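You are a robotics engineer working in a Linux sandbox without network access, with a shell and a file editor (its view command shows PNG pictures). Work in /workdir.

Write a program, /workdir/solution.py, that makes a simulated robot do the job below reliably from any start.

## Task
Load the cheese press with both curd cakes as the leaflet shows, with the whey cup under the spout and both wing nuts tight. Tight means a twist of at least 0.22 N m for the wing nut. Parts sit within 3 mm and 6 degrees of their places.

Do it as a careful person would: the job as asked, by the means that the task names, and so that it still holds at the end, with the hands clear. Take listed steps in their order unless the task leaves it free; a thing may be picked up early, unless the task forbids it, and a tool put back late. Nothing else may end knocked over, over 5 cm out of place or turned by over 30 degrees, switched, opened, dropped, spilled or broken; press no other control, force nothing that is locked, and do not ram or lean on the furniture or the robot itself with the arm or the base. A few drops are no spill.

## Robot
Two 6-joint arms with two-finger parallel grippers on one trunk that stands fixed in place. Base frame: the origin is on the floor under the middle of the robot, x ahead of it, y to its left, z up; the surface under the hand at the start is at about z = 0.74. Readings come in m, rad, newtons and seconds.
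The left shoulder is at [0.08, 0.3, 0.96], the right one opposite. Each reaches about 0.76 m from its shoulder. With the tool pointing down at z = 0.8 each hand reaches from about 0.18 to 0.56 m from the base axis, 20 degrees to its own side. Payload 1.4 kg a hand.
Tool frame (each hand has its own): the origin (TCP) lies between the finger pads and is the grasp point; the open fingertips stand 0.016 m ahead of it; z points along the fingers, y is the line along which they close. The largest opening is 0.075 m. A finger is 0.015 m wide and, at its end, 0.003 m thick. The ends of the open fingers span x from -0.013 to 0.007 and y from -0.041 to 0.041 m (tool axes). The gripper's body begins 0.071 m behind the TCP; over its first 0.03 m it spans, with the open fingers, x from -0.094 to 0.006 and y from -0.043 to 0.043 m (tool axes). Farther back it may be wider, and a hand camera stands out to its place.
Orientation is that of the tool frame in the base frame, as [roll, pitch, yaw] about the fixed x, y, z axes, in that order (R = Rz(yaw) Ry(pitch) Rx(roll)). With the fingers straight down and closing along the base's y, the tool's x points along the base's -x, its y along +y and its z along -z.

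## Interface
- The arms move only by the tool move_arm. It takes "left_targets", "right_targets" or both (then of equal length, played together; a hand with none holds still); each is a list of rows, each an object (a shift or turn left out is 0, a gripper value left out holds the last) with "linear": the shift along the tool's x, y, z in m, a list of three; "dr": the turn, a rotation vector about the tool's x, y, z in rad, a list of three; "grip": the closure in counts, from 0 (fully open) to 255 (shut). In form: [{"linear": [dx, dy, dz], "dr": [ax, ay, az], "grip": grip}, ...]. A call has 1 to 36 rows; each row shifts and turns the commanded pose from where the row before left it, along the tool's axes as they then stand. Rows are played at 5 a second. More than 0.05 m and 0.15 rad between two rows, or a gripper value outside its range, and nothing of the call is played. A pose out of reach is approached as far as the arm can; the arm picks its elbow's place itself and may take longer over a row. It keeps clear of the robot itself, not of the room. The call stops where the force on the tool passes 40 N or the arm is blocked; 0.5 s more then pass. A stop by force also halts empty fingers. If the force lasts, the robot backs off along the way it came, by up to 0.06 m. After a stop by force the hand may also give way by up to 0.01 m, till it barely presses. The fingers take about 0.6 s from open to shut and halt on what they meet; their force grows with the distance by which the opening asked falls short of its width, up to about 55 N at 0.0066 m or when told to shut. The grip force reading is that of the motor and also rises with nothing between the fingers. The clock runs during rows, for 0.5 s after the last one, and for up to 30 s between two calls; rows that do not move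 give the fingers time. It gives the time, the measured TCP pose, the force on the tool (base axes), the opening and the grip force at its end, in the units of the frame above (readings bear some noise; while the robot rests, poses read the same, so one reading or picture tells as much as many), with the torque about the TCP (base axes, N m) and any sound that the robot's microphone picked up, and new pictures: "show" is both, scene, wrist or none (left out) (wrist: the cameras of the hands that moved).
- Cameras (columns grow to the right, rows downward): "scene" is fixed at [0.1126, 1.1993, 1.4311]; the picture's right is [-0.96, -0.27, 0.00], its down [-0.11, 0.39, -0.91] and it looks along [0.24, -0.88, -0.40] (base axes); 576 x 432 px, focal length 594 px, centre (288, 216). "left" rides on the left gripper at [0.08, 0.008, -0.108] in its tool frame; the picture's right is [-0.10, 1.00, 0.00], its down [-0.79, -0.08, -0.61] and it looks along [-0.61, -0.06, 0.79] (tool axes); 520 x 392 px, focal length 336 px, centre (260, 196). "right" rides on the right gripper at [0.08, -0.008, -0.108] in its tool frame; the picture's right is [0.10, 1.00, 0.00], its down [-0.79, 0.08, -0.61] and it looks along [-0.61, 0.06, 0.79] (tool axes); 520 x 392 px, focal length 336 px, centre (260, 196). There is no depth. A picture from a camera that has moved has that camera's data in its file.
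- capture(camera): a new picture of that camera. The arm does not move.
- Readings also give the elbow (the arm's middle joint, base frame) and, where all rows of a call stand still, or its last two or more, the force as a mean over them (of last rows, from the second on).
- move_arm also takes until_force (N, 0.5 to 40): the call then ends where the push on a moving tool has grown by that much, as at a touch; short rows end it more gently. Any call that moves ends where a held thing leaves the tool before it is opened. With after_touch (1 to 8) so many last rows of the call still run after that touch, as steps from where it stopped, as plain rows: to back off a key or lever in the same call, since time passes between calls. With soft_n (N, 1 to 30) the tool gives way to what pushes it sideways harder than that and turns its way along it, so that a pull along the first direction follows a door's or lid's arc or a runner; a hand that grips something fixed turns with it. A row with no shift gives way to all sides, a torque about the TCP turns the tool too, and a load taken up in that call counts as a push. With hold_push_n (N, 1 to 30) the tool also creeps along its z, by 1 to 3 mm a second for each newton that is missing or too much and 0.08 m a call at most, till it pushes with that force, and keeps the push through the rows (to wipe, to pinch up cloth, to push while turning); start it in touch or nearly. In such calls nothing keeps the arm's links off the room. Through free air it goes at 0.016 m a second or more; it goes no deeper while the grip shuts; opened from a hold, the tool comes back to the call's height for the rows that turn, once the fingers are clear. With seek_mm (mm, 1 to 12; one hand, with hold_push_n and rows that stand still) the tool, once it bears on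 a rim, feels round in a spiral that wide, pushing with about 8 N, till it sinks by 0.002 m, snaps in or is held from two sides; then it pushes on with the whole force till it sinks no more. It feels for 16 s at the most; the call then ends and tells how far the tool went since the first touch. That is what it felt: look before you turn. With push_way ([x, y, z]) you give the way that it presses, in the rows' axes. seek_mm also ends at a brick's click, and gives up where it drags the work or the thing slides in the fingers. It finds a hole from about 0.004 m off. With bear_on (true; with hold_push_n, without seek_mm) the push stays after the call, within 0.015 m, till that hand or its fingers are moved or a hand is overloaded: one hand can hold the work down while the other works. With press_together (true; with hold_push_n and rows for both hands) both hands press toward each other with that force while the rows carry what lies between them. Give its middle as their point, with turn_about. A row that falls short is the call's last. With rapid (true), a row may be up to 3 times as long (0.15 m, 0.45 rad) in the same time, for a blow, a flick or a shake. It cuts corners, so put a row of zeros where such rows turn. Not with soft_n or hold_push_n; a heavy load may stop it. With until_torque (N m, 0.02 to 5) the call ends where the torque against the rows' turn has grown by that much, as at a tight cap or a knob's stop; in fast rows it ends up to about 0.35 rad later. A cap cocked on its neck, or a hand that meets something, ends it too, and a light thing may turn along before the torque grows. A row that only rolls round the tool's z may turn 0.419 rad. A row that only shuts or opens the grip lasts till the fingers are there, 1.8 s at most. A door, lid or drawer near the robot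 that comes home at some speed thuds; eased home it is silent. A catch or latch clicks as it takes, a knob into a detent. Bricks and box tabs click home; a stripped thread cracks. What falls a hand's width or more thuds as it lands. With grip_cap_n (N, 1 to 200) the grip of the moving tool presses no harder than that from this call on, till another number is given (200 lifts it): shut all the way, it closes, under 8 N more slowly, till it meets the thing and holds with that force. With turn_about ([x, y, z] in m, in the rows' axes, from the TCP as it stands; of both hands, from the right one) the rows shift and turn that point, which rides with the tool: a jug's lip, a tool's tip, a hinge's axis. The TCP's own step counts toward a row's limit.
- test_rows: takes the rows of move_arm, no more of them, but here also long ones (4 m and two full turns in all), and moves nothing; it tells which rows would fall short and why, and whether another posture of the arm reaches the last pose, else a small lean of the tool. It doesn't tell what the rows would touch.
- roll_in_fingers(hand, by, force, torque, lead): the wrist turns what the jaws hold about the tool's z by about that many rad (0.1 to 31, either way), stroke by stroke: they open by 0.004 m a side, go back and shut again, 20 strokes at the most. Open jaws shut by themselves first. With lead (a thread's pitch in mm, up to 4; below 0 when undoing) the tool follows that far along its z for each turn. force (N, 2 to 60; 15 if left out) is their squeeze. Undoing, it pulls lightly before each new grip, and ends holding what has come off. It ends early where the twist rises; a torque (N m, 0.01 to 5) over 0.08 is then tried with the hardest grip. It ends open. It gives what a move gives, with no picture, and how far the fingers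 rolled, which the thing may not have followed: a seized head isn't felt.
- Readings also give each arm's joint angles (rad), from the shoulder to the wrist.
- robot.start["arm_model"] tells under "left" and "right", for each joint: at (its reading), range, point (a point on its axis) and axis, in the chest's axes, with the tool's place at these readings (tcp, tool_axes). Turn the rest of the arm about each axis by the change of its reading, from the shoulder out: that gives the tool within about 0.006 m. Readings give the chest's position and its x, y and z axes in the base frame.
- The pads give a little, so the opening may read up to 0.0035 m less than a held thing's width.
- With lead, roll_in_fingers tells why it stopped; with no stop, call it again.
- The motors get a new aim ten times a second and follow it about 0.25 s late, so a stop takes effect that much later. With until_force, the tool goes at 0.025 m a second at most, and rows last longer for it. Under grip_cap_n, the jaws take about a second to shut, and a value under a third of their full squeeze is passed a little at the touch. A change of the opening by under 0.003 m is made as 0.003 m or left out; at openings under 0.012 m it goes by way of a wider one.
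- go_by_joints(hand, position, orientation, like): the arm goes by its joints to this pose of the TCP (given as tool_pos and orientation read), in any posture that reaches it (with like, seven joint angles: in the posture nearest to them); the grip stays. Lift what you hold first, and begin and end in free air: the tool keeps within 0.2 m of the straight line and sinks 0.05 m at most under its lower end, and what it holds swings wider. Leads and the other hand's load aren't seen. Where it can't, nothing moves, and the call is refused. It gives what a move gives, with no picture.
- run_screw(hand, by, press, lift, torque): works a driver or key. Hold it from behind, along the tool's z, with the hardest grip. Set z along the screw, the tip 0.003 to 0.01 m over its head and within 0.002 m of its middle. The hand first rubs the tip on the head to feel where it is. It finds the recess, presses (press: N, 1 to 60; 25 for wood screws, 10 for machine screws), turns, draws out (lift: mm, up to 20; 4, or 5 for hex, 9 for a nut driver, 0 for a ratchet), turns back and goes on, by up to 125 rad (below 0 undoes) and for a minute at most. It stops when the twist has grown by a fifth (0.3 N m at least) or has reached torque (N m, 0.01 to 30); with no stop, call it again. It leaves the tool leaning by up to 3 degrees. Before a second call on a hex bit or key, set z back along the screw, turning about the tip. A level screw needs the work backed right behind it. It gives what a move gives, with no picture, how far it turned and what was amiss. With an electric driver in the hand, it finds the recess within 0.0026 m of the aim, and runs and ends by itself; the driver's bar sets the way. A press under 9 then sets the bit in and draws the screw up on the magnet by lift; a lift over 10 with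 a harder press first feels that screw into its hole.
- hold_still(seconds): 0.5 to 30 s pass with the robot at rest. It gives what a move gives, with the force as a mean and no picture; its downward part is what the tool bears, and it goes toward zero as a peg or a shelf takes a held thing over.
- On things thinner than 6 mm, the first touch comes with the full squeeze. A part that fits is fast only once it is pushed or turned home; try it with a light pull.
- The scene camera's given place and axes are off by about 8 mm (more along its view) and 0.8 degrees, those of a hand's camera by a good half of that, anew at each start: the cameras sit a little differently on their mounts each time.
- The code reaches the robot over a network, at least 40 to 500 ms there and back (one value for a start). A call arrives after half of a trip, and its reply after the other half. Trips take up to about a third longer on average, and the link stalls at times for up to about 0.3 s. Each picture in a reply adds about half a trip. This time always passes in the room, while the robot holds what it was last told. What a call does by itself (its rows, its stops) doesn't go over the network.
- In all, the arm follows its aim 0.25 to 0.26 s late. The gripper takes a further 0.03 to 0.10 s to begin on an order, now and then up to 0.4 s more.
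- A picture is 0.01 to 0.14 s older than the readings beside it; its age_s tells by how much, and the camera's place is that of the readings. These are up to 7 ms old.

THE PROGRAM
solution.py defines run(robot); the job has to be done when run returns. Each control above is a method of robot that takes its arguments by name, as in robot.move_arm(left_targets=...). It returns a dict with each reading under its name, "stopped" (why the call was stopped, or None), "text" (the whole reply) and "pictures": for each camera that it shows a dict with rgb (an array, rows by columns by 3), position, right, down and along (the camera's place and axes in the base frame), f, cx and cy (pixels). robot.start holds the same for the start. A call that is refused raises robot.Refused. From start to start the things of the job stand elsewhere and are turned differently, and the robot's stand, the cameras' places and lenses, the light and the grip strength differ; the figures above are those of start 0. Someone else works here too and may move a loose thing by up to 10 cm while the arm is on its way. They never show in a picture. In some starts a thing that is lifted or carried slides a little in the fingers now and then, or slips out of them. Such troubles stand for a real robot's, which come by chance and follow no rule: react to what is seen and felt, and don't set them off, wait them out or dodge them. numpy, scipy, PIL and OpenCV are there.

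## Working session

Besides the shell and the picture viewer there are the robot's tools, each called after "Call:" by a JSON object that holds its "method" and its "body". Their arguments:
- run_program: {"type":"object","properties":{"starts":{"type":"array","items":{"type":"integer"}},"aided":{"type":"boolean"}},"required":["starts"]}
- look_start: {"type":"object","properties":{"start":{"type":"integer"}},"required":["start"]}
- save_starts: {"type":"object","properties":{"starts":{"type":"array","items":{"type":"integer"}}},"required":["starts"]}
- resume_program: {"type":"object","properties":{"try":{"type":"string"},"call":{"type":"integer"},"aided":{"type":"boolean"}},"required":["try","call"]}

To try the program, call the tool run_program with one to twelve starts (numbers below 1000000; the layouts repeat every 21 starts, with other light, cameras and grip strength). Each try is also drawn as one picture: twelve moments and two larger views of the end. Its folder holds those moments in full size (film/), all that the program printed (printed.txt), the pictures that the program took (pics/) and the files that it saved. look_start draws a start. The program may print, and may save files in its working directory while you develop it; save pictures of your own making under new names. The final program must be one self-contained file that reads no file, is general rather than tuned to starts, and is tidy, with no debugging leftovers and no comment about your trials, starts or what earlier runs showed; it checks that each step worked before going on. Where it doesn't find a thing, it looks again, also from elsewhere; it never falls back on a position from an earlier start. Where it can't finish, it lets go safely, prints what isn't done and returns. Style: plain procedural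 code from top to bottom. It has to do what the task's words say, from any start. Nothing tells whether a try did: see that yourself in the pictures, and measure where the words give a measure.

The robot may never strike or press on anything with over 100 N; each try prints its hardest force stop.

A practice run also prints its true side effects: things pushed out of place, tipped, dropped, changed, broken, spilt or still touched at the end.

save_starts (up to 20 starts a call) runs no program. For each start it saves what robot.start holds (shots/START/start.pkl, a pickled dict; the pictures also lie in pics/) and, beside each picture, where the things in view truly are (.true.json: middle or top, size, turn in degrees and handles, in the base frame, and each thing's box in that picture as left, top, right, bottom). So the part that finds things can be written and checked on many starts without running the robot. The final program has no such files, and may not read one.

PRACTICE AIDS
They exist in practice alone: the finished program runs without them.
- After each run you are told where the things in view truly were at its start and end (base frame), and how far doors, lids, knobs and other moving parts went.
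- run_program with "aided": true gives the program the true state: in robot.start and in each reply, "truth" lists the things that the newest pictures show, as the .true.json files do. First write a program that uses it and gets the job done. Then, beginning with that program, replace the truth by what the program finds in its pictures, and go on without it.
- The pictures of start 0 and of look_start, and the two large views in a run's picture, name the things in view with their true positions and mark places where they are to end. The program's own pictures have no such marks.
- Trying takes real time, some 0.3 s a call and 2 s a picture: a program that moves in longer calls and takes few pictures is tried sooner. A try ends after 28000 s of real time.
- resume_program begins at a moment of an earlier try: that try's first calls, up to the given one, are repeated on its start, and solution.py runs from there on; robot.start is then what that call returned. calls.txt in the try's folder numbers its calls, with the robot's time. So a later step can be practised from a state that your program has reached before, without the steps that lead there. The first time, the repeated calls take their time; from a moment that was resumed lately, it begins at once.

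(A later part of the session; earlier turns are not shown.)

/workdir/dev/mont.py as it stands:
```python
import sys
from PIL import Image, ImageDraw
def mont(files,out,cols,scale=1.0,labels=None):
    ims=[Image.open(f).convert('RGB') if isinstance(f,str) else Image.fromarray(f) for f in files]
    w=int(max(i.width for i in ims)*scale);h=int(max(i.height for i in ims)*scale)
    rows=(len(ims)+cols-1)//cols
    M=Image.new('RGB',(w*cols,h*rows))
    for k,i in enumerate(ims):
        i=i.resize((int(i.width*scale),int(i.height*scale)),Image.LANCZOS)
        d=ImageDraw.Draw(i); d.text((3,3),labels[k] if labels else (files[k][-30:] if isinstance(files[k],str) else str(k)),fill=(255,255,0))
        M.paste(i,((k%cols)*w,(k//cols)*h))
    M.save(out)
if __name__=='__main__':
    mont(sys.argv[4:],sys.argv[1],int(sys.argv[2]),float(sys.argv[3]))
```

```bash
cd /workdir/dev/src; cat 70_plan.py 80_handle.py 90_job.py; cat ../dv.py
```

```text
# ---------------------------------------------------------------- choosing grips

PAD = np.array([0.003, 0, 0.014])
ANY = np.radians(np.arange(-180, 180, 10))
LEANS = np.radians(np.arange(10, 66, 5))
BACK = 0.045


def hold(point, width, force, headings=ANY, spare=0.020):
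    """A way to hold a part: where the pads go, and from which sides of it the fingers may come."""
    return Record(point=np.array(point, float), width=width, force=force, headings=np.array(headings),
                  opening=min(width + spare, OPEN))


HOLDS = dict(
    cup=[hold((0, 0, 0.024), 0.0488, 12)],
    pan=[hold((-0.056, 0, 0.0058), 0.0226, 200, [0])],
    mould=[hold((0, 0, 0.048), 0.0592, 10)],
    cake=[hold((0, 0, 0.035), 0.051, 3.5)],
    follower=[hold((0, 0, 0.034), 0.022, 25)],
    bar=[hold((s * -0.055, 0, 0.0058), 0.032, 200, [np.pi * (s < 0)]) for s in SIDES],
    nut=[hold((0, 0, 0.0052), 0.018, 30, np.radians([-10, 0, 10, 170, 180, 190]), 0.024),
         hold((0, 0, 0.009), 0.044, 20, np.radians([-90, 90]))])


def grip_pose(way, heading, lean):
    """The tool in the frame of the part that it holds."""
    return leaning(way.point, heading, lean) @ frame(-PAD)


def backed(pose, by):
    return pose @ frame((0, 0, -by))


def grip_costs(arm, thing, place, way, grips, rise, opening):
    """How awkward each grip is where the thing stands at a place, comes from above or goes up."""
    poses = place @ grips
    stops = np.stack([poses, backed(poses, BACK / 2), backed(poses, BACK), shifted(poses, rise * UP)], 1)
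    room = np.full(len(poses), -1.0)
    ahead = np.einsum('ni,ni->n', poses[:, :2, 2], unit(poses[:, :2, 3] - arm.base[:2])) > -0.15
    if ahead.any():
        room[ahead] = solve_joints(arm, stops[ahead])[1].reshape(-1, 4).min(1)
    costs = np.full(len(poses), np.inf)
    fit = room > 0
    if fit.any():
        skin, around = hand_skin(opening), obstacles(arm, thing)
        tips = skin[:, 2] > -0.012
        stops = stops[fit].reshape(-1, 4, 4)
        body = clearance(stops, skin[~tips], around).reshape(-1, 4).min(1)
        body = np.minimum(body, 0.005 + clearance(poses[fit], skin[skin[:, 2] < -0.06], [(thing.shape, place)]))
        ends = clearance(stops, skin[tips], around).reshape(-1, 4).min(1)
        cost = 0.15 / (room[fit] + 0.1) + (0.007 / np.maximum(body, 1e-4)) ** 2 + 0.003 / np.maximum(ends, 1e-4)
        costs[fit] = np.where((body > 0.003) & (ends > 0.001), cost, np.inf)
    return costs


def plan_move(arm, thing, start, goal, rise, ways=None, turns=None):
    """The best grip to carry a thing from one place to another, and how it is turned there."""
    plans = []
    for way in ways or HOLDS[thing.kind]:
        grips = np.array([grip_pose(way, heading, lean) for lean in LEANS for heading in way.headings])
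        taking = grip_costs(arm, thing, start, way, grips, 0.025, way.opening).reshape(len(LEANS), -1)
        taking += 0.4 * (LEANS[:, None] - 0.55) ** 2
        if turns is None and len(way.headings) == len(ANY):
            putting = grip_costs(arm, thing, goal, way, grips, rise, way.width + 0.010).reshape(taking.shape)
            options = [(k, taking[k].argmin(), putting[k].min(), ANY[putting[k].argmin()] - ANY[taking[k].argmin()])
                       for k in range(len(LEANS))]
        else:
            options = []
            for turn in (0,) if turns is None else turns:
                putting = grip_costs(arm, thing, goal @ upright(0, 0, 0, turn), way, grips, rise, way.width + 0.010)
                k, side = np.unravel_index((taking + putting.reshape(taking.shape)).argmin(), taking.shape)
                options.append((k, side, putting.reshape(taking.shape)[k, side], turn))
        plans += [Record(arm=arm, way=way, grip=grip_pose(way, way.headings[side], LEANS[k]), turn=turn,
                         cost=taking[k, side] + cost) for k, side, cost, turn in options]
    return min(plans, key=lambda plan: plan.cost)


# ---------------------------------------------------------------- taking and putting

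LEVEL = (1, 1, 0.5, 0.025, 0.025, 0.002)
SQUARE = (1, 1, 0.5, 0.04, 0.04, 0.06)
GRIPPED = np.array([0.0004, 0.001, 0.0004, 0.008, 0.02, 0.008])
RELEASED = np.array([0.0008, 0.0008, 0.0015, 0.02, 0.02, 0.01])


def reachable(arm, poses):
    """The first of some poses that the arm reaches with room to spare."""
    poses = np.array(poses)
    fine = (solve_joints(arm, poses)[1] > 0) & (clearance(poses, moving_skin(arm), obstacles(arm)) > 0.015)
    return poses[fine.argmax()] if fine.any() else poses[-1]


def sight(arm, thing):
    look(arm)
    if not thing.share:
        raise Trouble(f'the {thing.kind} is not where it was')


def shut_on(arm, thing, way):
    set_grip(arm, 0, way.force)
    if abs(arm.opening - way.width + 0.001) > 0.004:
        raise Trouble(f'the fingers missed the {thing.kind}')
    hand_over(thing, arm)
    thing.pose = shifted(thing.pose, (0, -carry(thing.pose, way.point[None])[0, 1], 0))
    loosen(thing, GRIPPED, inv(thing.pose))


def take(thing, plan):
    arm, way = plan.arm, plan.way
    set_grip(arm, way.opening)
    grip = thing.pose @ plan.grip
    travel(arm, reachable(arm, [shifted(backed(grip, back), up * UP) for back in (0.10, 0.07, BACK) for up in (0.04, 0.02, 0)]))
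    sight(arm, thing)
    travel(arm, backed(thing.pose @ plan.grip, BACK))
    sight(arm, thing)
    follow(arm, straight(arm, shifted(thing.pose @ plan.grip, 0.004 * UP)), 0.012)
    sight(arm, thing)
    settle(arm, thing.pose @ plan.grip @ frame(PAD), frame(PAD), 0.001, (1, 1, 1, 0.04, 0.04, 0.04), 5)
    shut_on(arm, thing, way)
    slide(arm, 0.025 * UP)
    sight(arm, thing)


def sinking(arm, thing):
    """How the thing moves for each metre that it sinks when the shoulder alone lowers the arm."""
    pose, rates = chain(arm, joints_of(arm))
    rate = rates[:3, 1] + np.cross(rates[3:, 1], place_of(thing)[:3, 3] - pose[:3, 3])
    return rate / -rate[2], np.eye(6)[1] / -rate[2]


def line_up(arm, thing, mouth, gap, within, weights):
    """Hold a thing just over the mouth of its seat."""
    for _ in range(5):
        sight(arm, thing)
        goal = shifted(mouth(), -gap * sinking(arm, thing)[0])
        if settle(arm, goal, thing.pose, within, weights, 0) and norm((place_of(thing) - goal)[:2, 3]) < 1.3 * within:
            return
        settle(arm, goal, thing.pose, 0.8 * within, weights, 4)


def let_go(arm, thing, way):
    set_grip(arm, way.width + 0.010)
    hand_over(thing, None)
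    loosen(thing, RELEASED)


def put(thing, plan, seat):
    """Lower a held thing into its seat, let go and draw back."""
    arm = plan.arm

    def at(height):
        base = seat.base.pose if seat.base else np.eye(4)
        point = carry(base @ seat.pose, height * UP[None])[0]
        return upright(*point, yaw_of(base @ seat.pose) + plan.turn)

    travel(arm, shifted(at(seat.mouth), 0.015 * UP) @ inv(thing.pose))
    for attempt in range(4):
        line_up(arm, thing, lambda: at(seat.mouth), 0.0025, seat.within, SQUARE if thing.kind == 'pan' else LEVEL)
        entered = joints_of(arm) + sinking(arm, thing)[1] * ((place_of(thing) - at(seat.mouth))[2, 3] + 0.002)
        depths = np.linspace(seat.mouth - 0.002, seat.until, int((seat.mouth - seat.until) / 0.012) + 2)[1:]
        path = solve_joints(arm, [at(depth) @ inv(thing.pose) for depth in depths], entered)[0]
        follow(arm, [entered, *path], 0.004, free=False)
        look(arm)
        if (place_of(thing) - at(max(seat.until, 0)))[2, 3] < min(0.5 * (seat.mouth - max(seat.until, 0)), 0.006):
            break
        slide(arm, (at(seat.mouth + 0.004) - place_of(thing))[2, 3] * UP, free=False)
    else:
        raise Trouble(f'the {thing.kind} does not go into its seat')
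    let_go(arm, thing, plan.way)
    thing.pose = shifted(thing.pose, (at(0) - thing.pose)[2, 3] * UP)
    follow(arm, straight(arm, backed(tool_of(arm), BACK)), 0.012)
    look(arm)


# ---------------------------------------------------------------- the job

def seat_in(base, place, mouth, until, within):
    """A seat by its pose on a base, the height of its mouth, and how far down the hand goes."""
    return Record(base=base, pose=frame(place), mouth=mouth, until=until, within=within)


def load(kind, seat, arm):
    goal = seat.base.pose @ seat.pose
    plans = [(plan_move(arm, thing, thing.pose, shifted(goal, max(seat.until, 0) * UP), seat.mouth - max(seat.until, 0) + 0.015), thing)
             for thing in all_of(kind) if not thing.done]
    plan, thing = min(plans, key=lambda pair: pair[0].cost)
    if not np.isfinite(plan.cost):
        raise Trouble(f'no way to hold the {kind}')
    take(thing, plan)
    put(thing, plan, seat)
    thing.done = True
    return thing


# development helpers
import sys,pickle,time; sys.path.insert(0,'/workdir/dev')
import press as P
from press import *
from mont import mont
np.set_printoptions(precision=2,suppress=True,linewidth=170)
def init(start):
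    world.__dict__.clear(); world.reading=start; world.cov=np.zeros((0,0)); world.things=[]
    world.arms=[make_arm('left',1),make_arm('right',-1)]; take_reading(start)
def dots(rgb,sets,s=2,box=None):
    im=cv2.resize(np.ascontiguousarray(np.clip(rgb,0,255).astype(np.uint8)),None,fx=s,fy=s,interpolation=cv2.INTER_CUBIC)
    for uv,col in sets:
        for u,v in uv:
            if abs(u)<2000 and abs(v)<2000: cv2.circle(im,(int(((u+.5)*s-.5)*16),int(((v+.5)*s-.5)*16)),14,col,-1,cv2.LINE_AA,4)
    return im if box is None else im[box[1]*s:box[3]*s,box[0]*s:box[2]*s]
def overlay_sets(view):
    sets=[]
    for t in world.things:
        seen=inv(camera_of(view))@place_of(t);p,w=visible_edges(view,t.shape,seen,blockers(view,t))
        sets.append((project(view,carry(seen,p)),(0,255,0) if t.holder else (255,0,0)))
    for sh,at in hand_parts(view.opening)[:2]:
        sets.append((project(view,carry(inv(mount_of(view.arm))@at,sh.points[::3])),(255,255,0)))
    return sets
def overlay(view,s=2): return dots(view.image,overlay_sets(view),s)

# ---- logging robot
import os,json
class Logged:
    def __init__(s,robot,calls=0):
        s._r=robot;s.start=robot.start;s.Refused=robot.Refused;s.n=calls;s.log=[('start',{},s._slim(robot.start))];s.t0=time.time()
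    def _slim(s,d):
        d=dict(d)
        if d.get('pictures'): d['pictures']={k:{**v,'rgb':np.asarray(v['rgb'],np.uint8)} for k,v in d['pictures'].items()}
        return d
    def __getattr__(s,name):
        f=getattr(s._r,name)
        def call(**kw):
            d=f(**kw);s.n+=1;s.log.append((name,kw,s._slim(d)))
            if d.get('truth'): world.truth=d['truth']
            return d
        return call
    def save(s,f='log.pkl'): pickle.dump(s.log,open(f,'wb'))
def say(*a):
    r=getattr(world,'robot',None)
    print(f"[{getattr(r,'n',0)} t={world.reading.get('time',0):.0f} w={time.time()-getattr(r,'t0',time.time()):.0f}]",*a,flush=True)
def checkpoint(name):
    pickle.dump(dict({k:v for k,v in world.__dict__.items() if k!='robot'},calls=world.robot.n),open(f'ck_{name}.pkl','wb'));say('CHECKPOINT',name)
def restore(robot,f):
    d=pickle.load(open(f,'rb'));world.__dict__.clear();world.__dict__.update(d);world.robot=Logged(robot,d['calls'])
    for t in world.things: t.shape=SHAPES[t.kind]
def savepic(im,name):
    os.makedirs('ov',exist_ok=True);cv2.imwrite(f'ov/{world.robot.n:04d}_{name}.jpg',im[...,::-1],[1,90])

NAMES={'whey pan':'pan','cheese mould':'mould','curd cake':'cake','wooden follower':'follower','pressure bar':'bar','whey cup':'cup','wing nut':'nut','curd board':'board'}
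def true_pose(t):
    k=NAMES[t['name']];yaw=np.radians(t['yaw']+90*(k=='pan'));p=upright(*t['centre'][:2],t['foot_top_z'][0],yaw)
    return k,(p@frame((0.0155,0,0)) if k=='pan' else p)
def nearest_truth(thing):
    c=[true_pose(t)+(t,) for t in getattr(world,'truth',[]) if NAMES.get(t['name'])==thing.kind]
    return min(c,key=lambda x:norm(x[1][:3,3]-place_of(thing)[:3,3]))[2] if c else None
def tell(thing):
    t=nearest_truth(thing);p=place_of(thing);c=carry(p,((thing.shape.low+thing.shape.high)/2)[None])[0]
    return f"{thing.kind} est {(c*1e3).round(1)} yaw {np.degrees(yaw_of(p)):.1f} tilt {np.degrees(tilt_of(p)):.1f}"+(f" | true {np.array(t['centre'])*1e3} yaw {t['yaw']} tilt {t['tilt']}" if t else '')
def trace(pics=True):
    l0,s0,g0,lo0=P.look,P.settle,P.set_grip,P.loosen
    def look(arm):
        v=l0(arm);say(' look',arm.name[0],' '.join(f'{t.kind[:3]}{t.share:.2f}' for t in world.things if t.share is not None),*[tell(a.held) for a in world.arms if a.held])
        if pics: savepic(overlay(v),arm.name[0])
        return v
    def settle(arm,goal,point,*a,**k):
        n=world.robot.n;r=s0(arm,goal,point,*a,**k);now=tool_of(arm)@point
        say(' settle',r,world.robot.n-n,'calls',((now-goal)[:3,3]*1e3).round(1),(turn_of(now@inv(goal))*1e3).round());return r
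    def set_grip(arm,*a,**k):
        g0(arm,*a,**k);say(' grip',a,'->',arm.opening,world.reading[arm.name+'_grasp_force'])
    def loosen(thing,spread,*a):
        if spread is P.SLIPPED or spread is P.NUDGED: say(' LOOSEN',thing.kind)
        lo0(thing,spread,*a)
    P.look,P.settle,P.set_grip,P.loosen=look,settle,set_grip,loosen
def aims_of(log,name):
    """commanded joints after each call, by integrating the rows from the start pose"""
    init(log[0][2]);arm=world.arms[name=='right'];arm.stand=np.eye(4);pose=chain(arm,arm.q)[0];q=arm.q;out=[q]
    for m,kw,r in log[1:]:
        for row in kw.get(name+'_targets',[]):
            pose=pose@frame(row.get('linear',(0,0,0)),row.get('dr',(0,0,0)));q=solve_joints(arm,pose,q)[0][0]
        if r.get('stopped'): q=np.array(r[name+'_joint angles'])[JOINTS];pose=chain(arm,q)[0]
        out.append(q)
    return arm,out
```

View /workdir/start0/pics/000_scene.png

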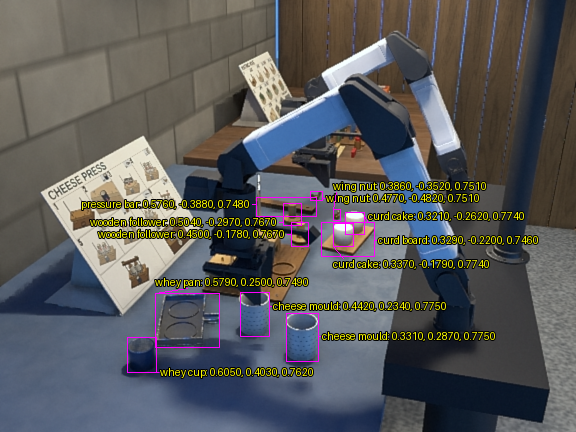

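```bash
cd /workdir; ls runs; ls runs/011_start1 runs/011_start1/ov; cat runs/011_start1/printed.txt | cut -c1-220
```

```text
002_start8
003_start8
004_start0
005_start0
006_start0
007_start0
009_start1
009_start2
009_start3
010_start1
010_start14
010_start2
011_start0
011_start1
runs/011_start1:
calls.txt
ck_cup.pkl
ck_found.pkl
film
film.png
log.pkl
ov
pics
printed.txt
solution.py

runs/011_start1/ov:
0049_l.jpg
0051_l.jpg
0053_l.jpg
0061_l.jpg
0063_l.jpg
0068_l.jpg
0073_l.jpg
0075_l.jpg
0078_l.jpg
0081_l.jpg
0083_l.jpg
0085_l.jpg
0089_l.jpg
[46 t=95 w=95] CHECKPOINT found
[46 t=95 w=95] press est [497.8  -1.2 844. ] yaw -0.1 tilt 0.0
[46 t=95 w=95] board est [ 368.6 -225.6  746. ] yaw -66.6 tilt 0.0 | true [ 378. -224.  746.] yaw -66.0 tilt 0
[46 t=95 w=95] cake est [ 352.8 -186.3  774.5] yaw 0.0 tilt 0.0 | true [ 361. -185.  774.] yaw -66.0 tilt 0
[46 t=95 w=95] cake est [ 382.6 -264.9  774.5] yaw -0.0 tilt 0.0 | true [ 395. -262.  774.] yaw -66.0 tilt 0
[46 t=95 w=95] mould est [351.2 305.2 775. ] yaw 0.0 tilt 0.0 | true [360. 304. 775.] yaw -90.0 tilt 0
[46 t=95 w=95] mould est [455.7 198.7 775. ] yaw -0.1 tilt 0.0 | true [464. 199. 775.] yaw -83.0 tilt 0
[46 t=95 w=95] follower est [ 604.6 -220.6  767. ] yaw -0.1 tilt 0.0 | true [ 617. -219.  767.] yaw -102.0 tilt 0
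[46 t=95 w=95] follower est [ 519.4 -212.1  767. ] yaw 0.0 tilt 0.0 | true [ 529. -211.  767.] yaw -83.0 tilt 0
[46 t=95 w=95] bar est [ 535.3 -386.1  748. ] yaw 10.2 tilt 0.0 | true [ 546. -385.  748.] yaw 10.0 tilt 0
[46 t=95 w=95] pan est [615.6 310.1 749. ] yaw -28.3 tilt 0.0 | true [627. 311. 749.] yaw -119.0 tilt 0
[46 t=95 w=95] cup est [449.3 440.2 762. ] yaw 0.1 tilt 0.0 | true [457. 439. 762.] yaw -113.0 tilt 0
[46 t=95 w=95] nut est [ 477.1 -466.3  751. ] yaw 82.5 tilt 0.0 | true [ 489. -465.  751.] yaw -101.0 tilt 0
[46 t=95 w=95] nut est [ 300.9 -459.6  751. ] yaw -83.3 tilt 0.0 | true [ 314. -457.  751.] yaw -97.0 tilt 0
[47 t=122 w=112]  grip (0.0688,) -> 0.0692 0.1
[49 t=125 w=115]  look l pre0.91 mou0.90 mou0.99 pan0.91 cup0.88
[51 t=129 w=118]  LOOSEN cup
[51 t=129 w=118]  look l pre0.79 mou0.90 pan0.86 cup0.71
[53 t=133 w=121]  look l pre0.81 mou0.97 pan0.89 cup0.58
[58 t=144 w=127]  settle True 5 calls [ 0.3 -0.1 -0.1] [-1. -7. -1.]
[59 t=146 w=129]  grip (0, 12) -> 0.0483 14.7
[61 t=149 w=133]  LOOSEN cup
[61 t=149 w=133]  look l pre0.84 mou0.96 cup0.68 cup est [446.4 436.1 782.9] yaw -0.5 tilt 1.0 | true [453. 437. 781.] yaw -113.0 tilt 1
[63 t=157 w=142]  look l pre0.65 fol0.74 fol0.94 cup0.57 cup est [432.4  -3.6 783.4] yaw 27.9 tilt 2.1 | true [439.  -1. 783.] yaw -85.0 tilt 1
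[63 t=157 w=142]  settle False 0 calls [-8.8 -0.5  4.3] [  7.  35. -34.]
[67 t=166 w=150]  settle False 4 calls [0.9 0.5 1.5] [-3. -6. 24.]
[68 t=166 w=151]  look l pre0.63 fol0.78 cup0.56 cup est [441.   -2.4 779.7] yaw 31.1 tilt 0.3 | true [448.   0. 780.] yaw -81.0 tilt 0
[68 t=166 w=151]  settle True 0 calls [0.6 0.6 0.6] [-2. -5. 22.]
[72 t=175 w=159]  settle True 4 calls [0.2 0.2 0.4] [-2. -2. 17.]
[73 t=175 w=160]  look l pre0.61 fol0.73 cup0.58 cup est [440.7  -2.8 779.5] yaw 30.7 tilt 0.2 | true [448.   0. 780.] yaw -82.0 tilt 0
[73 t=175 w=160]  settle True 0 calls [0.2 0.2 0.5] [-2. -3. 14.]
[75 t=179 w=164]  look l pre0.58 fol0.85 cup0.57 cup est [442.2  -3.3 771.9] yaw 29.8 tilt 0.2 | true [449.  -1. 772.] yaw -82.0 tilt 0
[76 t=182 w=166]  grip (0.058800000000000005,) -> 0.0593 0.0
[78 t=185 w=169]  LOOSEN follower
[78 t=185 w=169]  LOOSEN follower
[78 t=185 w=169]  look l pre0.66 fol0.82 fol1.00 pan0.55 cup0.71
[78 t=185 w=169] DONE cup est [442.2  -3.6 771. ] yaw 29.6 tilt 0.6 | true [449.  -1. 772.] yaw -82.0 tilt 0
[78 t=185 w=169] CHECKPOINT cup
[79 t=188 w=171]  grip (0.0426,) -> 0.0429 0.1
[81 t=193 w=175]  LOOSEN pan
[81 t=193 w=175]  look l pre0.89 mou0.88 pan0.70
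[83 t=197 w=178]  look l pre0.83 pan0.68
[85 t=201 w=181]  LOOSEN pan
[85 t=201 w=181]  look l pre0.84 pan0.73
[86 t=204 w=183]  settle True 1 calls [0.1 0.1 0.3] [-1. -6.  1.]
[87 t=206 w=184]  grip (0, 200) -> 0.0236 54.7
[89 t=208 w=188]  look l pre0.00 pan0.76 pan est [605.9 308.8 754.5] yaw -29.2 tilt 2.3 | true [616. 310. 753.] yaw -119.0 tilt 3
Traceback (most recent call last):
  File "solution.py", line 11, in run
    pan=done(load('pan',seat_in(press,(0,0,BED),.008,-.004,.0007),L),'pan')
             ~~~~^^^^^^^^^^^^^^^^^^^^^^^^^^^^^^^^^^^^^^^^^^^^^^^^^^^
  File "/workdir/dev/press.py", line 1197, in load
    put(thing, plan, seat)
    ~~~^^^^^^^^^^^^^^^^^^^
  File "/workdir/dev/press.py", line 1163, in put
    travel(arm, shifted(at(seat.mouth), 0.015 * UP) @ inv(thing.pose))
    ~~~~~~^^^^^^^^^^^^^^^^^^^^^^^^^^^^^^^^^^^^^^^^^^^^^^^^^^^^^^^^^^^^
  File "/workdir/dev/press.py", line 934, in travel
    raise Trouble(f'the {arm.name} arm finds no clear way')
press.Trouble: the left arm finds no clear way
```

```bash
cd /workdir/dev; cat t_lag.py t_thr.py t_rep.py t_rep2.py mont.py zoom.py; cat t_shape.py
```

```text
import sys,pickle; sys.path.insert(0,'/workdir/dev')
from dv import *
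log=pickle.load(open(f'/workdir/runs/{sys.argv[1]}/log.pkl','rb'));name=sys.argv[2]
arm,aims=aims_of(log,name);last=None
for n in range(int(sys.argv[3]),min(len(log),int(sys.argv[4]))):
    m,kw,r=log[n]
    if m=='capture': continue
    q=np.array(r[name+'_joint angles'])[JOINTS];J=chain(arm,q)[1];w=np.r_[r[name+'_contact_force'],r[name+'_wrist_torque']]
    print(n,len(kw.get(name+'_targets',[])),'dq',None if last is None else ((q-last)*1e3).round().astype(int),'aim-q',((aims[n]-q)*1e3).round().astype(int),'F',w[:3],'tau',(J.T@w).round(2),r['stopped'] or '');last=q
print(log[-2][2]['text'])
import sys,pickle; sys.path.insert(0,'/workdir/dev')
from dv import *
from PIL import Image
import plot
def collect(run,name):
    log=pickle.load(open(f'/workdir/runs/{run}/log.pkl','rb'));init(log[0][2]);arm=world.arms[name=='right'];arm.stand=np.eye(4)
    pose=chain(arm,arm.q)[0];a=arm.q;last=arm.q;out=[]
    for n,(m,kw,r) in enumerate(log[1:],1):
        rows=kw.get(name+'_targets',[])
        if not rows: continue
        aims=[]
        for row in rows:
            pose=pose@frame(row.get('linear',(0,0,0)),row.get('dr',(0,0,0)));a=solve_joints(arm,pose,a)[0][0];aims.append(a)
        q=np.array(r[name+'_joint angles'])[JOINTS]
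        if len(aims)>=4 and norm(aims[-2]-aims[-3])<1e-4 and 'grip' not in rows[0]:
            out.append(dict(n=n,q=q,dq=q-last,thr=aims[-2]-q,way=np.sign(np.round(aims[-2]-aims[-1],3)),lev=gravity_levers(arm,q),w=r[name+'_grip_width'],f=r[name+'_grasp_force']))
        last=q
    return out
if __name__=='__main__':
  for run in sys.argv[1:]:
    for name in('left','right'):
        D=[d for d in collect(run,name) if d['f']<1];print(run,name,len(D))
        for j in range(6):
            E=[d for d in D if d['way'][j]!=0 and d['dq'][j]!=0]
            y=np.array([d['thr'][j] for d in E])*1e3
            F=np.array([[1,d['way'][j],d['lev'][j]*10,d['way'][j]*abs(d['lev'][j])*10,d['way'][j]*(abs(d['dq'][j])<.015),d['q'][j]-(0,.4,1.5,.6,1.57,0)[j]] for d in E])
            res=[]
            for cols in([0,1],[0,1,2],[0,1,2,3],[0,1,2,3,4,5]):
                x=np.linalg.solve(F[:,cols].T@F[:,cols]+.01*np.eye(len(cols)),F[:,cols].T@y);res.append(np.sqrt(((F[:,cols]@x-y)**2).sum()/(len(y)-len(cols))))
            st=[(round(d['thr'][j]*1e3)) for d in D if d['way'][j]!=0 and d['dq'][j]==0]
            print('  j',j+1,len(E),np.round(res,1),x.round(1),'stuck',st[:12])
# replay without truth: things start at truth+noise with wide priors; prints innovations and final errors
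import sys,pickle; sys.path.insert(0,'/workdir/dev')
from dv import *
def replay(run,verbose=False):
    log=pickle.load(open(f'/workdir/runs/{run}/log.pkl','rb'));ck=pickle.load(open(f'/workdir/runs/{run}/ck_found.pkl','rb'))
    init(log[0][2]);correct(np.zeros(len(world.cov)))
    add_thing('press',ck['things'][0].pose,np.array([.02,.02,1e-4,5e-4,5e-4,.05]))
    views=[];sur=[];L0=P.learn
    def learn(fit,tw): sur.append(fit.surprise);L0(fit,tw)
    P.learn=learn
    for n,(m,kw,r) in enumerate(log):
        if m!='capture': take_reading(r);continue
        arm=world.arms[kw['camera']=='right'];v=make_view(arm,r['pictures'][arm.name]);measure_fingers(v);v.n=n
        if n>46 and len(world.things)==1:
            off=world.things[0].pose[:3,3]*(1,1,0)-(PX[run],PY[run],0)
            for t in log[0][2]['truth']:
                k,p=true_pose(t);add_thing(k,shifted(p,off),STANDING).true=shifted(p,off)
        sh=[(t.kind,measure(v,t,.6)) for t in world.things]
        if verbose and n>46: print(n,[(k,round(float(s),2)) for k,s in sh if s])
        v.cam=camera_of(v);v.block=[blockers(v,t) for t in world.things];v.maps=None;v.colours=None;views.append(v)
    P.learn=L0
    print(run,'surprise rms',np.sqrt(np.mean(np.square(sur))),np.percentile(sur,[50,90,99]));[print(a.errors*1e3) for a in world.arms]
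    print([(t.kind,((t.pose-t.true)[:2,3]*1e3).round(1).tolist()) for t in world.things[1:]])
    pickle.dump((views,world.things),open(f'/workdir/dev/rep_{run}.pkl','wb'))
PX={'010_start1':.5366,'010_start2':.5376,'010_start14':.5896};PY={'010_start1':0,'010_start2':.05,'010_start14':0}
if __name__=='__main__': replay(sys.argv[1])
# anchored replay: things at truth; some kinds left out; two rounds
import sys,pickle; sys.path.insert(0,'/workdir/dev')
from dv import *
def replay(run,skip=('pan','cup')):
    log=pickle.load(open(f'/workdir/runs/{run}/log.pkl','rb'));ck=pickle.load(open(f'/workdir/runs/{run}/ck_found.pkl','rb'))
    init(log[0][2]);correct(np.zeros(len(world.cov)))
    add_thing('press',ck['things'][0].pose,np.array([.02,.02,1e-4,5e-4,5e-4,.05]))
    for t in log[0][2]['truth']:
        k,p=true_pose(t);add_thing(k,p,np.array([.0004,.0004,1e-4,1e-4,1e-4,.005]))
    for rnd in range(2):
      views=[]
      for n,(m,kw,r) in enumerate(log):
        if m!='capture': take_reading(r);continue
        arm=world.arms[kw['camera']=='right'];v=make_view(arm,r['pictures'][arm.name]);measure_fingers(v);v.n=n
        sh=[(t.kind,measure(v,t,.7)) for t in world.things if t.kind not in skip]
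        v.cam=camera_of(v);v.block=[blockers(v,t) for t in world.things];v.maps=None;v.colours=None;views.append(v)
    pickle.dump((views,world.things),open(f'/workdir/dev/rep_{run}.pkl','wb'))
if __name__=='__main__': replay(sys.argv[1])
import sys
from PIL import Image, ImageDraw
def mont(files,out,cols,scale=1.0,labels=None):
    ims=[Image.open(f).convert('RGB') if isinstance(f,str) else Image.fromarray(f) for f in files]
    w=int(max(i.width for i in ims)*scale);h=int(max(i.height for i in ims)*scale)
    rows=(len(ims)+cols-1)//cols
    M=Image.new('RGB',(w*cols,h*rows))
    for k,i in enumerate(ims):
        i=i.resize((int(i.width*scale),int(i.height*scale)),Image.LANCZOS)
        d=ImageDraw.Draw(i); d.text((3,3),labels[k] if labels else (files[k][-30:] if isinstance(files[k],str) else str(k)),fill=(255,255,0))
        M.paste(i,((k%cols)*w,(k//cols)*h))
    M.save(out)
if __name__=='__main__':
    mont(sys.argv[4:],sys.argv[1],int(sys.argv[2]),float(sys.argv[3]))
import sys
from PIL import Image, ImageDraw
def zoom(f,box,s,out,grid=20):
    i=(Image.open(f) if isinstance(f,str) else Image.fromarray(f)).convert('RGB').crop(box); i=i.resize((i.width*s,i.height*s),Image.BICUBIC)
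    d=ImageDraw.Draw(i)
    if grid:
        for x in range((box[0]//grid+1)*grid,box[2],grid):
            d.line([((x-box[0])*s,0),((x-box[0])*s,6)],fill=(0,255,0)); d.text(((x-box[0])*s-8,8),str(x),fill=(0,255,0))
        for y in range((box[1]//grid+1)*grid,box[3],grid):
            d.line([(0,(y-box[1])*s),(6,(y-box[1])*s)],fill=(0,255,0)); d.text((8,(y-box[1])*s-5),str(y),fill=(0,255,0))
    i.save(out); return i
if __name__=='__main__':
    zoom(sys.argv[1],tuple(map(int,sys.argv[2:6])),int(sys.argv[6]),sys.argv[7])
import sys,pickle; sys.path.insert(0,'/workdir/dev')
from dv import *
def load(runs):
    return [pickle.load(open(f'/workdir/dev/rep_{r}.pkl','rb')) for r in runs]
def fitshape(kind,fn,par,data,sig=1.0,iters=(4,3,3,2,2,2),maxd=.3,show=None):
    names=list(par);x=np.array([par[k] for k in names],float);x0=x.copy();K=len(x)
    obs=[];things=[]
    for views,ths in data:
        for i,t in enumerate(ths):
            if t.kind!=kind: continue
            things.append(t.pose.copy())
            for v in views:
                seen=inv(v.cam)@t.pose
                if i<len(v.block) and norm(seen[:3,3])<maxd and in_picture(v,project(v,seen[:3,3]),-30): obs.append([v,len(things)-1,v.block[i],np.zeros(6)])
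    N=K+3*len(things)+6*len(obs);mk=lambda x:fn(Record(**dict(zip(names,x/1000))))
    for reach in iters:
        sh=mk(x);H=np.zeros((N,N));g=np.zeros(N);tot=cnt=0;pics=[]
        pert=[[mk(x+s*np.eye(K)[k]*.004) for s in(1,-1)] for k in range(K)]
        for n,(v,ti,bl,d) in enumerate(obs):
            seen=frame(d[:3],d[3:])@inv(v.cam)@things[ti];eye=inv(seen)[:3,3]
            p,w=visible_edges(v,sh,seen,bl)
            if len(p)<20: H[K+3*len(things)+6*n+np.arange(6),K+3*len(things)+6*n+np.arange(6)]+=1e8;continue
            allp=outline(sh,eye)[0];idx=norm(allp[None]-p[:,None],axis=2).argmin(1)
            pix,nor,rates=image_edges(v,seen,p,w);ac=np.einsum('ni,nij->nj',nor,rates)
            J=np.zeros((len(p),N))
            for k in range(K):
                for s,ps in zip((1,-1),pert[k]):
                    q=outline(ps,eye)[0]
                    if len(q)==len(allp): J[:,k]=((project(v,carry(seen,q[idx]))-pix)*nor).sum(1)/.004*s;break
            J[:,K+3*ti:K+3*ti+3]=ac[:,[0,1,5]];o=K+3*len(things)+6*n;J[:,o:o+6]=ac@adjoint(inv(seen))
            off,cl=find_edges(v,pix,nor,reach);wt=cl/(1+(off*3/reach)**2)**2
            H+=J.T*wt@J;g+=J.T*wt@off;pr=1/np.array([.0004]*3+[.0015]*3)**2;H[o+np.arange(6),o+np.arange(6)]+=pr;g[o:o+6]-=pr*d
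            tot+=np.sum(np.minimum(2*cl,1)*(np.abs(off)<1));cnt+=len(p);pics.append((np.ptp(pix,axis=0).max(),v,pix))
        H[np.arange(K),np.arange(K)]+=1/sig**2;g[:K]-=(x-x0)/sig**2
        for ti in range(len(things)): H[K+3*ti+np.arange(3),K+3*ti+np.arange(3)]+=1/np.array([.003,.003,.1])**2
        dx=np.linalg.solve(H,g);x+=dx[:K]
        for ti in range(len(things)): a=dx[K+3*ti:K+3*ti+3];things[ti]=things[ti]@upright(a[0],a[1],0,a[2])
        for n,o in enumerate(obs): o[3]+=dx[K+3*len(things)+6*n:][:6]
    print([((inv(t.pose)@p)[:2,3]*1e3).round(1) for t,p in zip([t for v,ths in data for t in ths if t.kind==kind],things)])
    sd=np.sqrt(np.diag(inv(H))[:K])
    print(kind,len(obs),'share %.2f'%(tot/cnt),' '.join(f'{k}={a:.2f}({b:.2f})' for k,a,b in zip(names,x,sd)))
    if show:
        ims=[]
        for _,v,pix in sorted(pics,key=lambda p:-p[0])[:show]:
            lo=np.maximum(pix.min(0)-8,0).astype(int);hi=(pix.max(0)+8).astype(int);s=max(2,int(460/(hi-lo).max()))
            im=v.image[lo[1]:hi[1],lo[0]:hi[0]];ims.append(dots(255*(im/np.percentile(im,99.5))**.8,[(pix-lo,(255,0,0))],s)[::-1,::-1])
        return ims
if __name__=='__main__':
    data=load(['010_start1','010_start2','010_start14']);ims=[]
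    ims+=fitshape('cup',lambda p:model(tube(0,0,p.ri,p.ro,0,p.h2,'stb'),tube(0,0,p.ri,p.rt,p.h2,p.h,'i'),tube(0,0,0,p.ri,0,p.f,'t')),dict(ri=21.5,ro=24.2,rt=23,h2=43,h=44,f=3),data,show=4)
    ims+=fitshape('cake',lambda p:model(tube(0,0,0,p.r,p.z0,p.z1,'s'),tube(0,0,0,p.rt,0,p.h,'tb')),dict(r=25.5,z0=4,z1=41,rt=23,h=45),data,show=4)
    ims+=fitshape('mould',lambda p:model(tube(0,0,p.ri,p.ro,0,p.h,'tsbi'),tube(0,0,0,p.ri,0,p.f,'t')),dict(ri=27.5,ro=29.5,h=70,f=2),data,show=4)
    ims+=fitshape('follower',lambda p:model(tube(0,0,0,p.r,0,p.t),tube(0,0,0,p.rs,p.t,p.h)),dict(r=26,t=11.5,rs=11,h=54),data,show=4)
    mont(ims,'/workdir/dev/m.png',4)
```

```bash
cd /workdir/dev; python mont.py m.png 3 0.6 ../runs/011_start1/ov/00{53,61,68,75,78,81,83,85,89}_l.jpg; python t_lag.py 011_start1 left 47 92 | cut -c1-200
```

```text
47 3 dq None aim-q [-4  0 -1 -6 -3 -4] F [ 1.2 -0.4  0.5] tau [ 0.17 -0.11 -0.42 -0.29 -0.09 -0.01] 
48 12 dq [ -625   252   133  -388  -632 -1100] aim-q [ 3 -1  3 -3 -5 -6] F [-0.6  0.4  0.1] tau [-0.28  0.    0.06  0.07  0.14  0.03] 
50 8 dq [ 100  199  110 -373   28  102] aim-q [ 1 -1 -2 -3 -2 -1] F [ 0.1 -0.5  0.3] tau [ 0.19 -0.1  -0.02  0.01 -0.09  0.02] 
52 10 dq [  80  116  -23 -140   28   87] aim-q [ -1   4 -10   4  -6  -9] F [-1.2 -0.5  0.7] tau [-0.02 -0.04  0.35  0.24 -0.    0.06] 
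54 5 dq [  2   9   0 -26   2   2] aim-q [-3  2 -3  4 -3 -2] F [-0.6 -0.2  0.1] tau [ 0.01  0.08  0.23  0.13 -0.02  0.01] 
55 5 dq [ 0 -2  0  0  0  0] aim-q [-1  3 -3  6  2  0] F [-0.7 -0.3 -0.1] tau [ 0.01  0.11  0.26  0.11  0.02 -0.01] 
56 5 dq [0 6 0 9 7 3] aim-q [-1 -2 -3 -2 -3 -1] F [ 0.3 -0.5  0. ] tau [ 0.23 -0.03 -0.03 -0.03 -0.09  0.01] 
57 5 dq [ 2  0  0 -7  0  2] aim-q [-3 -4 -3  3 -2  1] F [-0.3 -0.2  1.1] tau [ 0.03 -0.33 -0.09  0.04 -0.06  0.04] 
58 5 dq [ -6   0  -1   0 -13  -5] aim-q [-3 -2 -2  2 -6 -3] F [0.3 0.3 0.6] tau [-0.1  -0.31 -0.31 -0.13  0.    0.01] 
59 3 dq [0 0 0 0 0 0] aim-q [-3 -2 -2  2 -6 -3] F [-0.9  0.2  1.3] tau [-0.21 -0.44 -0.1   0.   -0.02 -0.01] 
60 8 dq [  2 -54 -16  87   0   0] aim-q [ -3 -14  -8   2  -3  -1] F [ 0.4  0.3 -1.9] tau [-0.05  0.69  0.32  0.05  0.11 -0.01] 
62 29 dq [1281  136 -246  -25 1014 1542] aim-q [ -2 -16  -8  -6  27  17] F [ 0.2 -0.4 -1.3] tau [ 0.15  0.55  0.25  0.05 -0.14 -0.02] 
64 6 dq [  2  19   0 -33  35  30] aim-q [-3 -9 -7 -4 15  6] F [-0.7  0.8 -0.6] tau [-0.06  0.5   0.62  0.34 -0.04 -0.06] 
65 5 dq [-2  0 -2  0 16 18] aim-q [ 1 -9 -5 -2  9  8] F [-0.2  1.1 -0.8] tau [-0.37  0.49  0.55  0.25  0.12 -0.04] 
66 5 dq [0 0 0 0 0 0] aim-q [-1 -7 -7 -2  2  2] F [-1.3  1.2 -0.5] tau [-0.06  0.49  0.77  0.41  0.04 -0.06] 
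67 5 dq [ 0  0  0  0 -3 -4] aim-q [-1 -6 -7 -2  2  5] F [ 0.4  0.3 -1.1] tau [-0.23  0.53  0.33  0.12  0.02 -0.03] 
69 5 dq [ 0  0  0  0 -2 -2] aim-q [-1 -7 -7 -2  1  2] F [ 0.1 -0.5 -0.9] tau [ 0.14  0.39  0.15  0.03 -0.06  0.  ] 
70 5 dq [ 0  0  0  0  0 -1] aim-q [-1 -7 -7 -2  0  2] F [ 0.9 -1.1 -0.8] tau [ 0.1   0.17 -0.25 -0.2  -0.07  0.07] 
71 5 dq [0 0 0 0 0 0] aim-q [-1 -7 -7 -2 -1  3] F [ 0.2  0.1 -0.3] tau [-0.11  0.16  0.09  0.04  0.01 -0.  ] 
72 5 dq [ 0  0  0  0 -2  0] aim-q [-1 -7 -7 -2  0  3] F [-0.1  0.1 -0.4] tau [-0.04  0.21  0.17  0.07  0.    0.02] 
74 9 dq [ -2  19   7 -33  -9 -18] aim-q [  0  -1   3 -14   2   7] F [-2.8  0.   3.1] tau [ 0.87 -1.05 -0.12  0.18 -0.14 -0.04] 
76 3 dq [0 0 0 0 0 0] aim-q [  0  -1   3 -14   2   7] F [0.2 0.6 0.2] tau [-0.31  0.    0.09  0.09  0.12 -0.04] 
77 10 dq [  46 -134   61   86   26   47] aim-q [  2 -10   2   2  -1   4] F [ 0.9 -1.  -0.2] tau [ 0.08 -0.05 -0.37 -0.23 -0.06  0.03] 
79 3 dq [ 0  0  2 -2  0  0] aim-q [  2 -10   0   4  -1   4] F [ 0.4 -0.5 -0.5] tau [ 0.06  0.13 -0.09 -0.1  -0.02  0.01] 
80 22 dq [ -955   228  -810   832  -699 -1312] aim-q [  7 -10  21 -17  -2   2] F [1.4 1.  0.6] tau [-0.45 -0.33 -0.5  -0.34  0.17 -0.04] 
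82 9 dq [  38  143  124 -277    8   35] aim-q [ 1 -3  6  0 -2 -2] F [-1.3  0.   0.5] tau [-0.06 -0.06  0.25  0.28  0.    0.04] 
84 10 dq [ 14 114 -59 -49   6  10] aim-q [ 2 -1  2 -4 -3  3] F [-4.3  0.1  0.8] tau [-0.2   0.37  1.12  0.96  0.02  0.1 ] 
86 5 dq [  0   2  22 -28  -4   0] aim-q [ 2 -6 10 -8 -2  2] F [-0.8 -0.2 -0.3] tau [ 0.1   0.33  0.37  0.23 -0.02  0.01] 
87 3 dq [0 0 0 0 0 0] aim-q [ 2 -6 10 -8 -2  2] F [ 1.9  1.2 -0.3] tau [-0.56 -0.12 -0.45 -0.34  0.14 -0.06] 
88 8 dq [ -1 -14  -7  65   0   0] aim-q [  3 -29 -14  -3  -2   2] F [ 1.  -0.1 -1.5] tau [ 0.1   0.63  0.16 -0.12  0.04 -0.04] 
time: 208.2
left_tool_pos: [0.577, 0.3316, 0.7698]
left_orientation: [-3.127, 0.345, 2.66]
left_contact_force: [1.0, -0.1, -1.5]
left_wrist_torque: [0.05, 0.08, -0.02]
left_grip_width: 0.0236
left_grasp_force: 54.9
left_joint angles: [-0.08, 1.037, 0.0, 1.108, 0.709, 1.377, -0.536]
left_elbow: [0.3059, 0.3199, 1.0948]
right_tool_pos: [0.3724, -0.3137, 0.9837]
right_orientation: [3.138, 0.344, 3.042]
right_contact_force: [-0.9, -0.4, 0.2]
right_wrist_torque: [0.04, -0.01, 0.0]
right_grip_width: 0.0749
right_grasp_force: 0.1
right_joint angles: [-0.044, 0.003, 0.0, 1.803, 0.993, 1.587, 0.054]
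right_elbow: [0.081, -0.3009, 1.2239]
left joints allow a turn about the tool's z of: [1.396, -2.618]
chest position: [0.0, 0.0, 0.96]
chest axes: [[1.0, 0.0, 0.0], [0.0, 1.0, 0.0], [0.0, 0.0, 1.0]]
```

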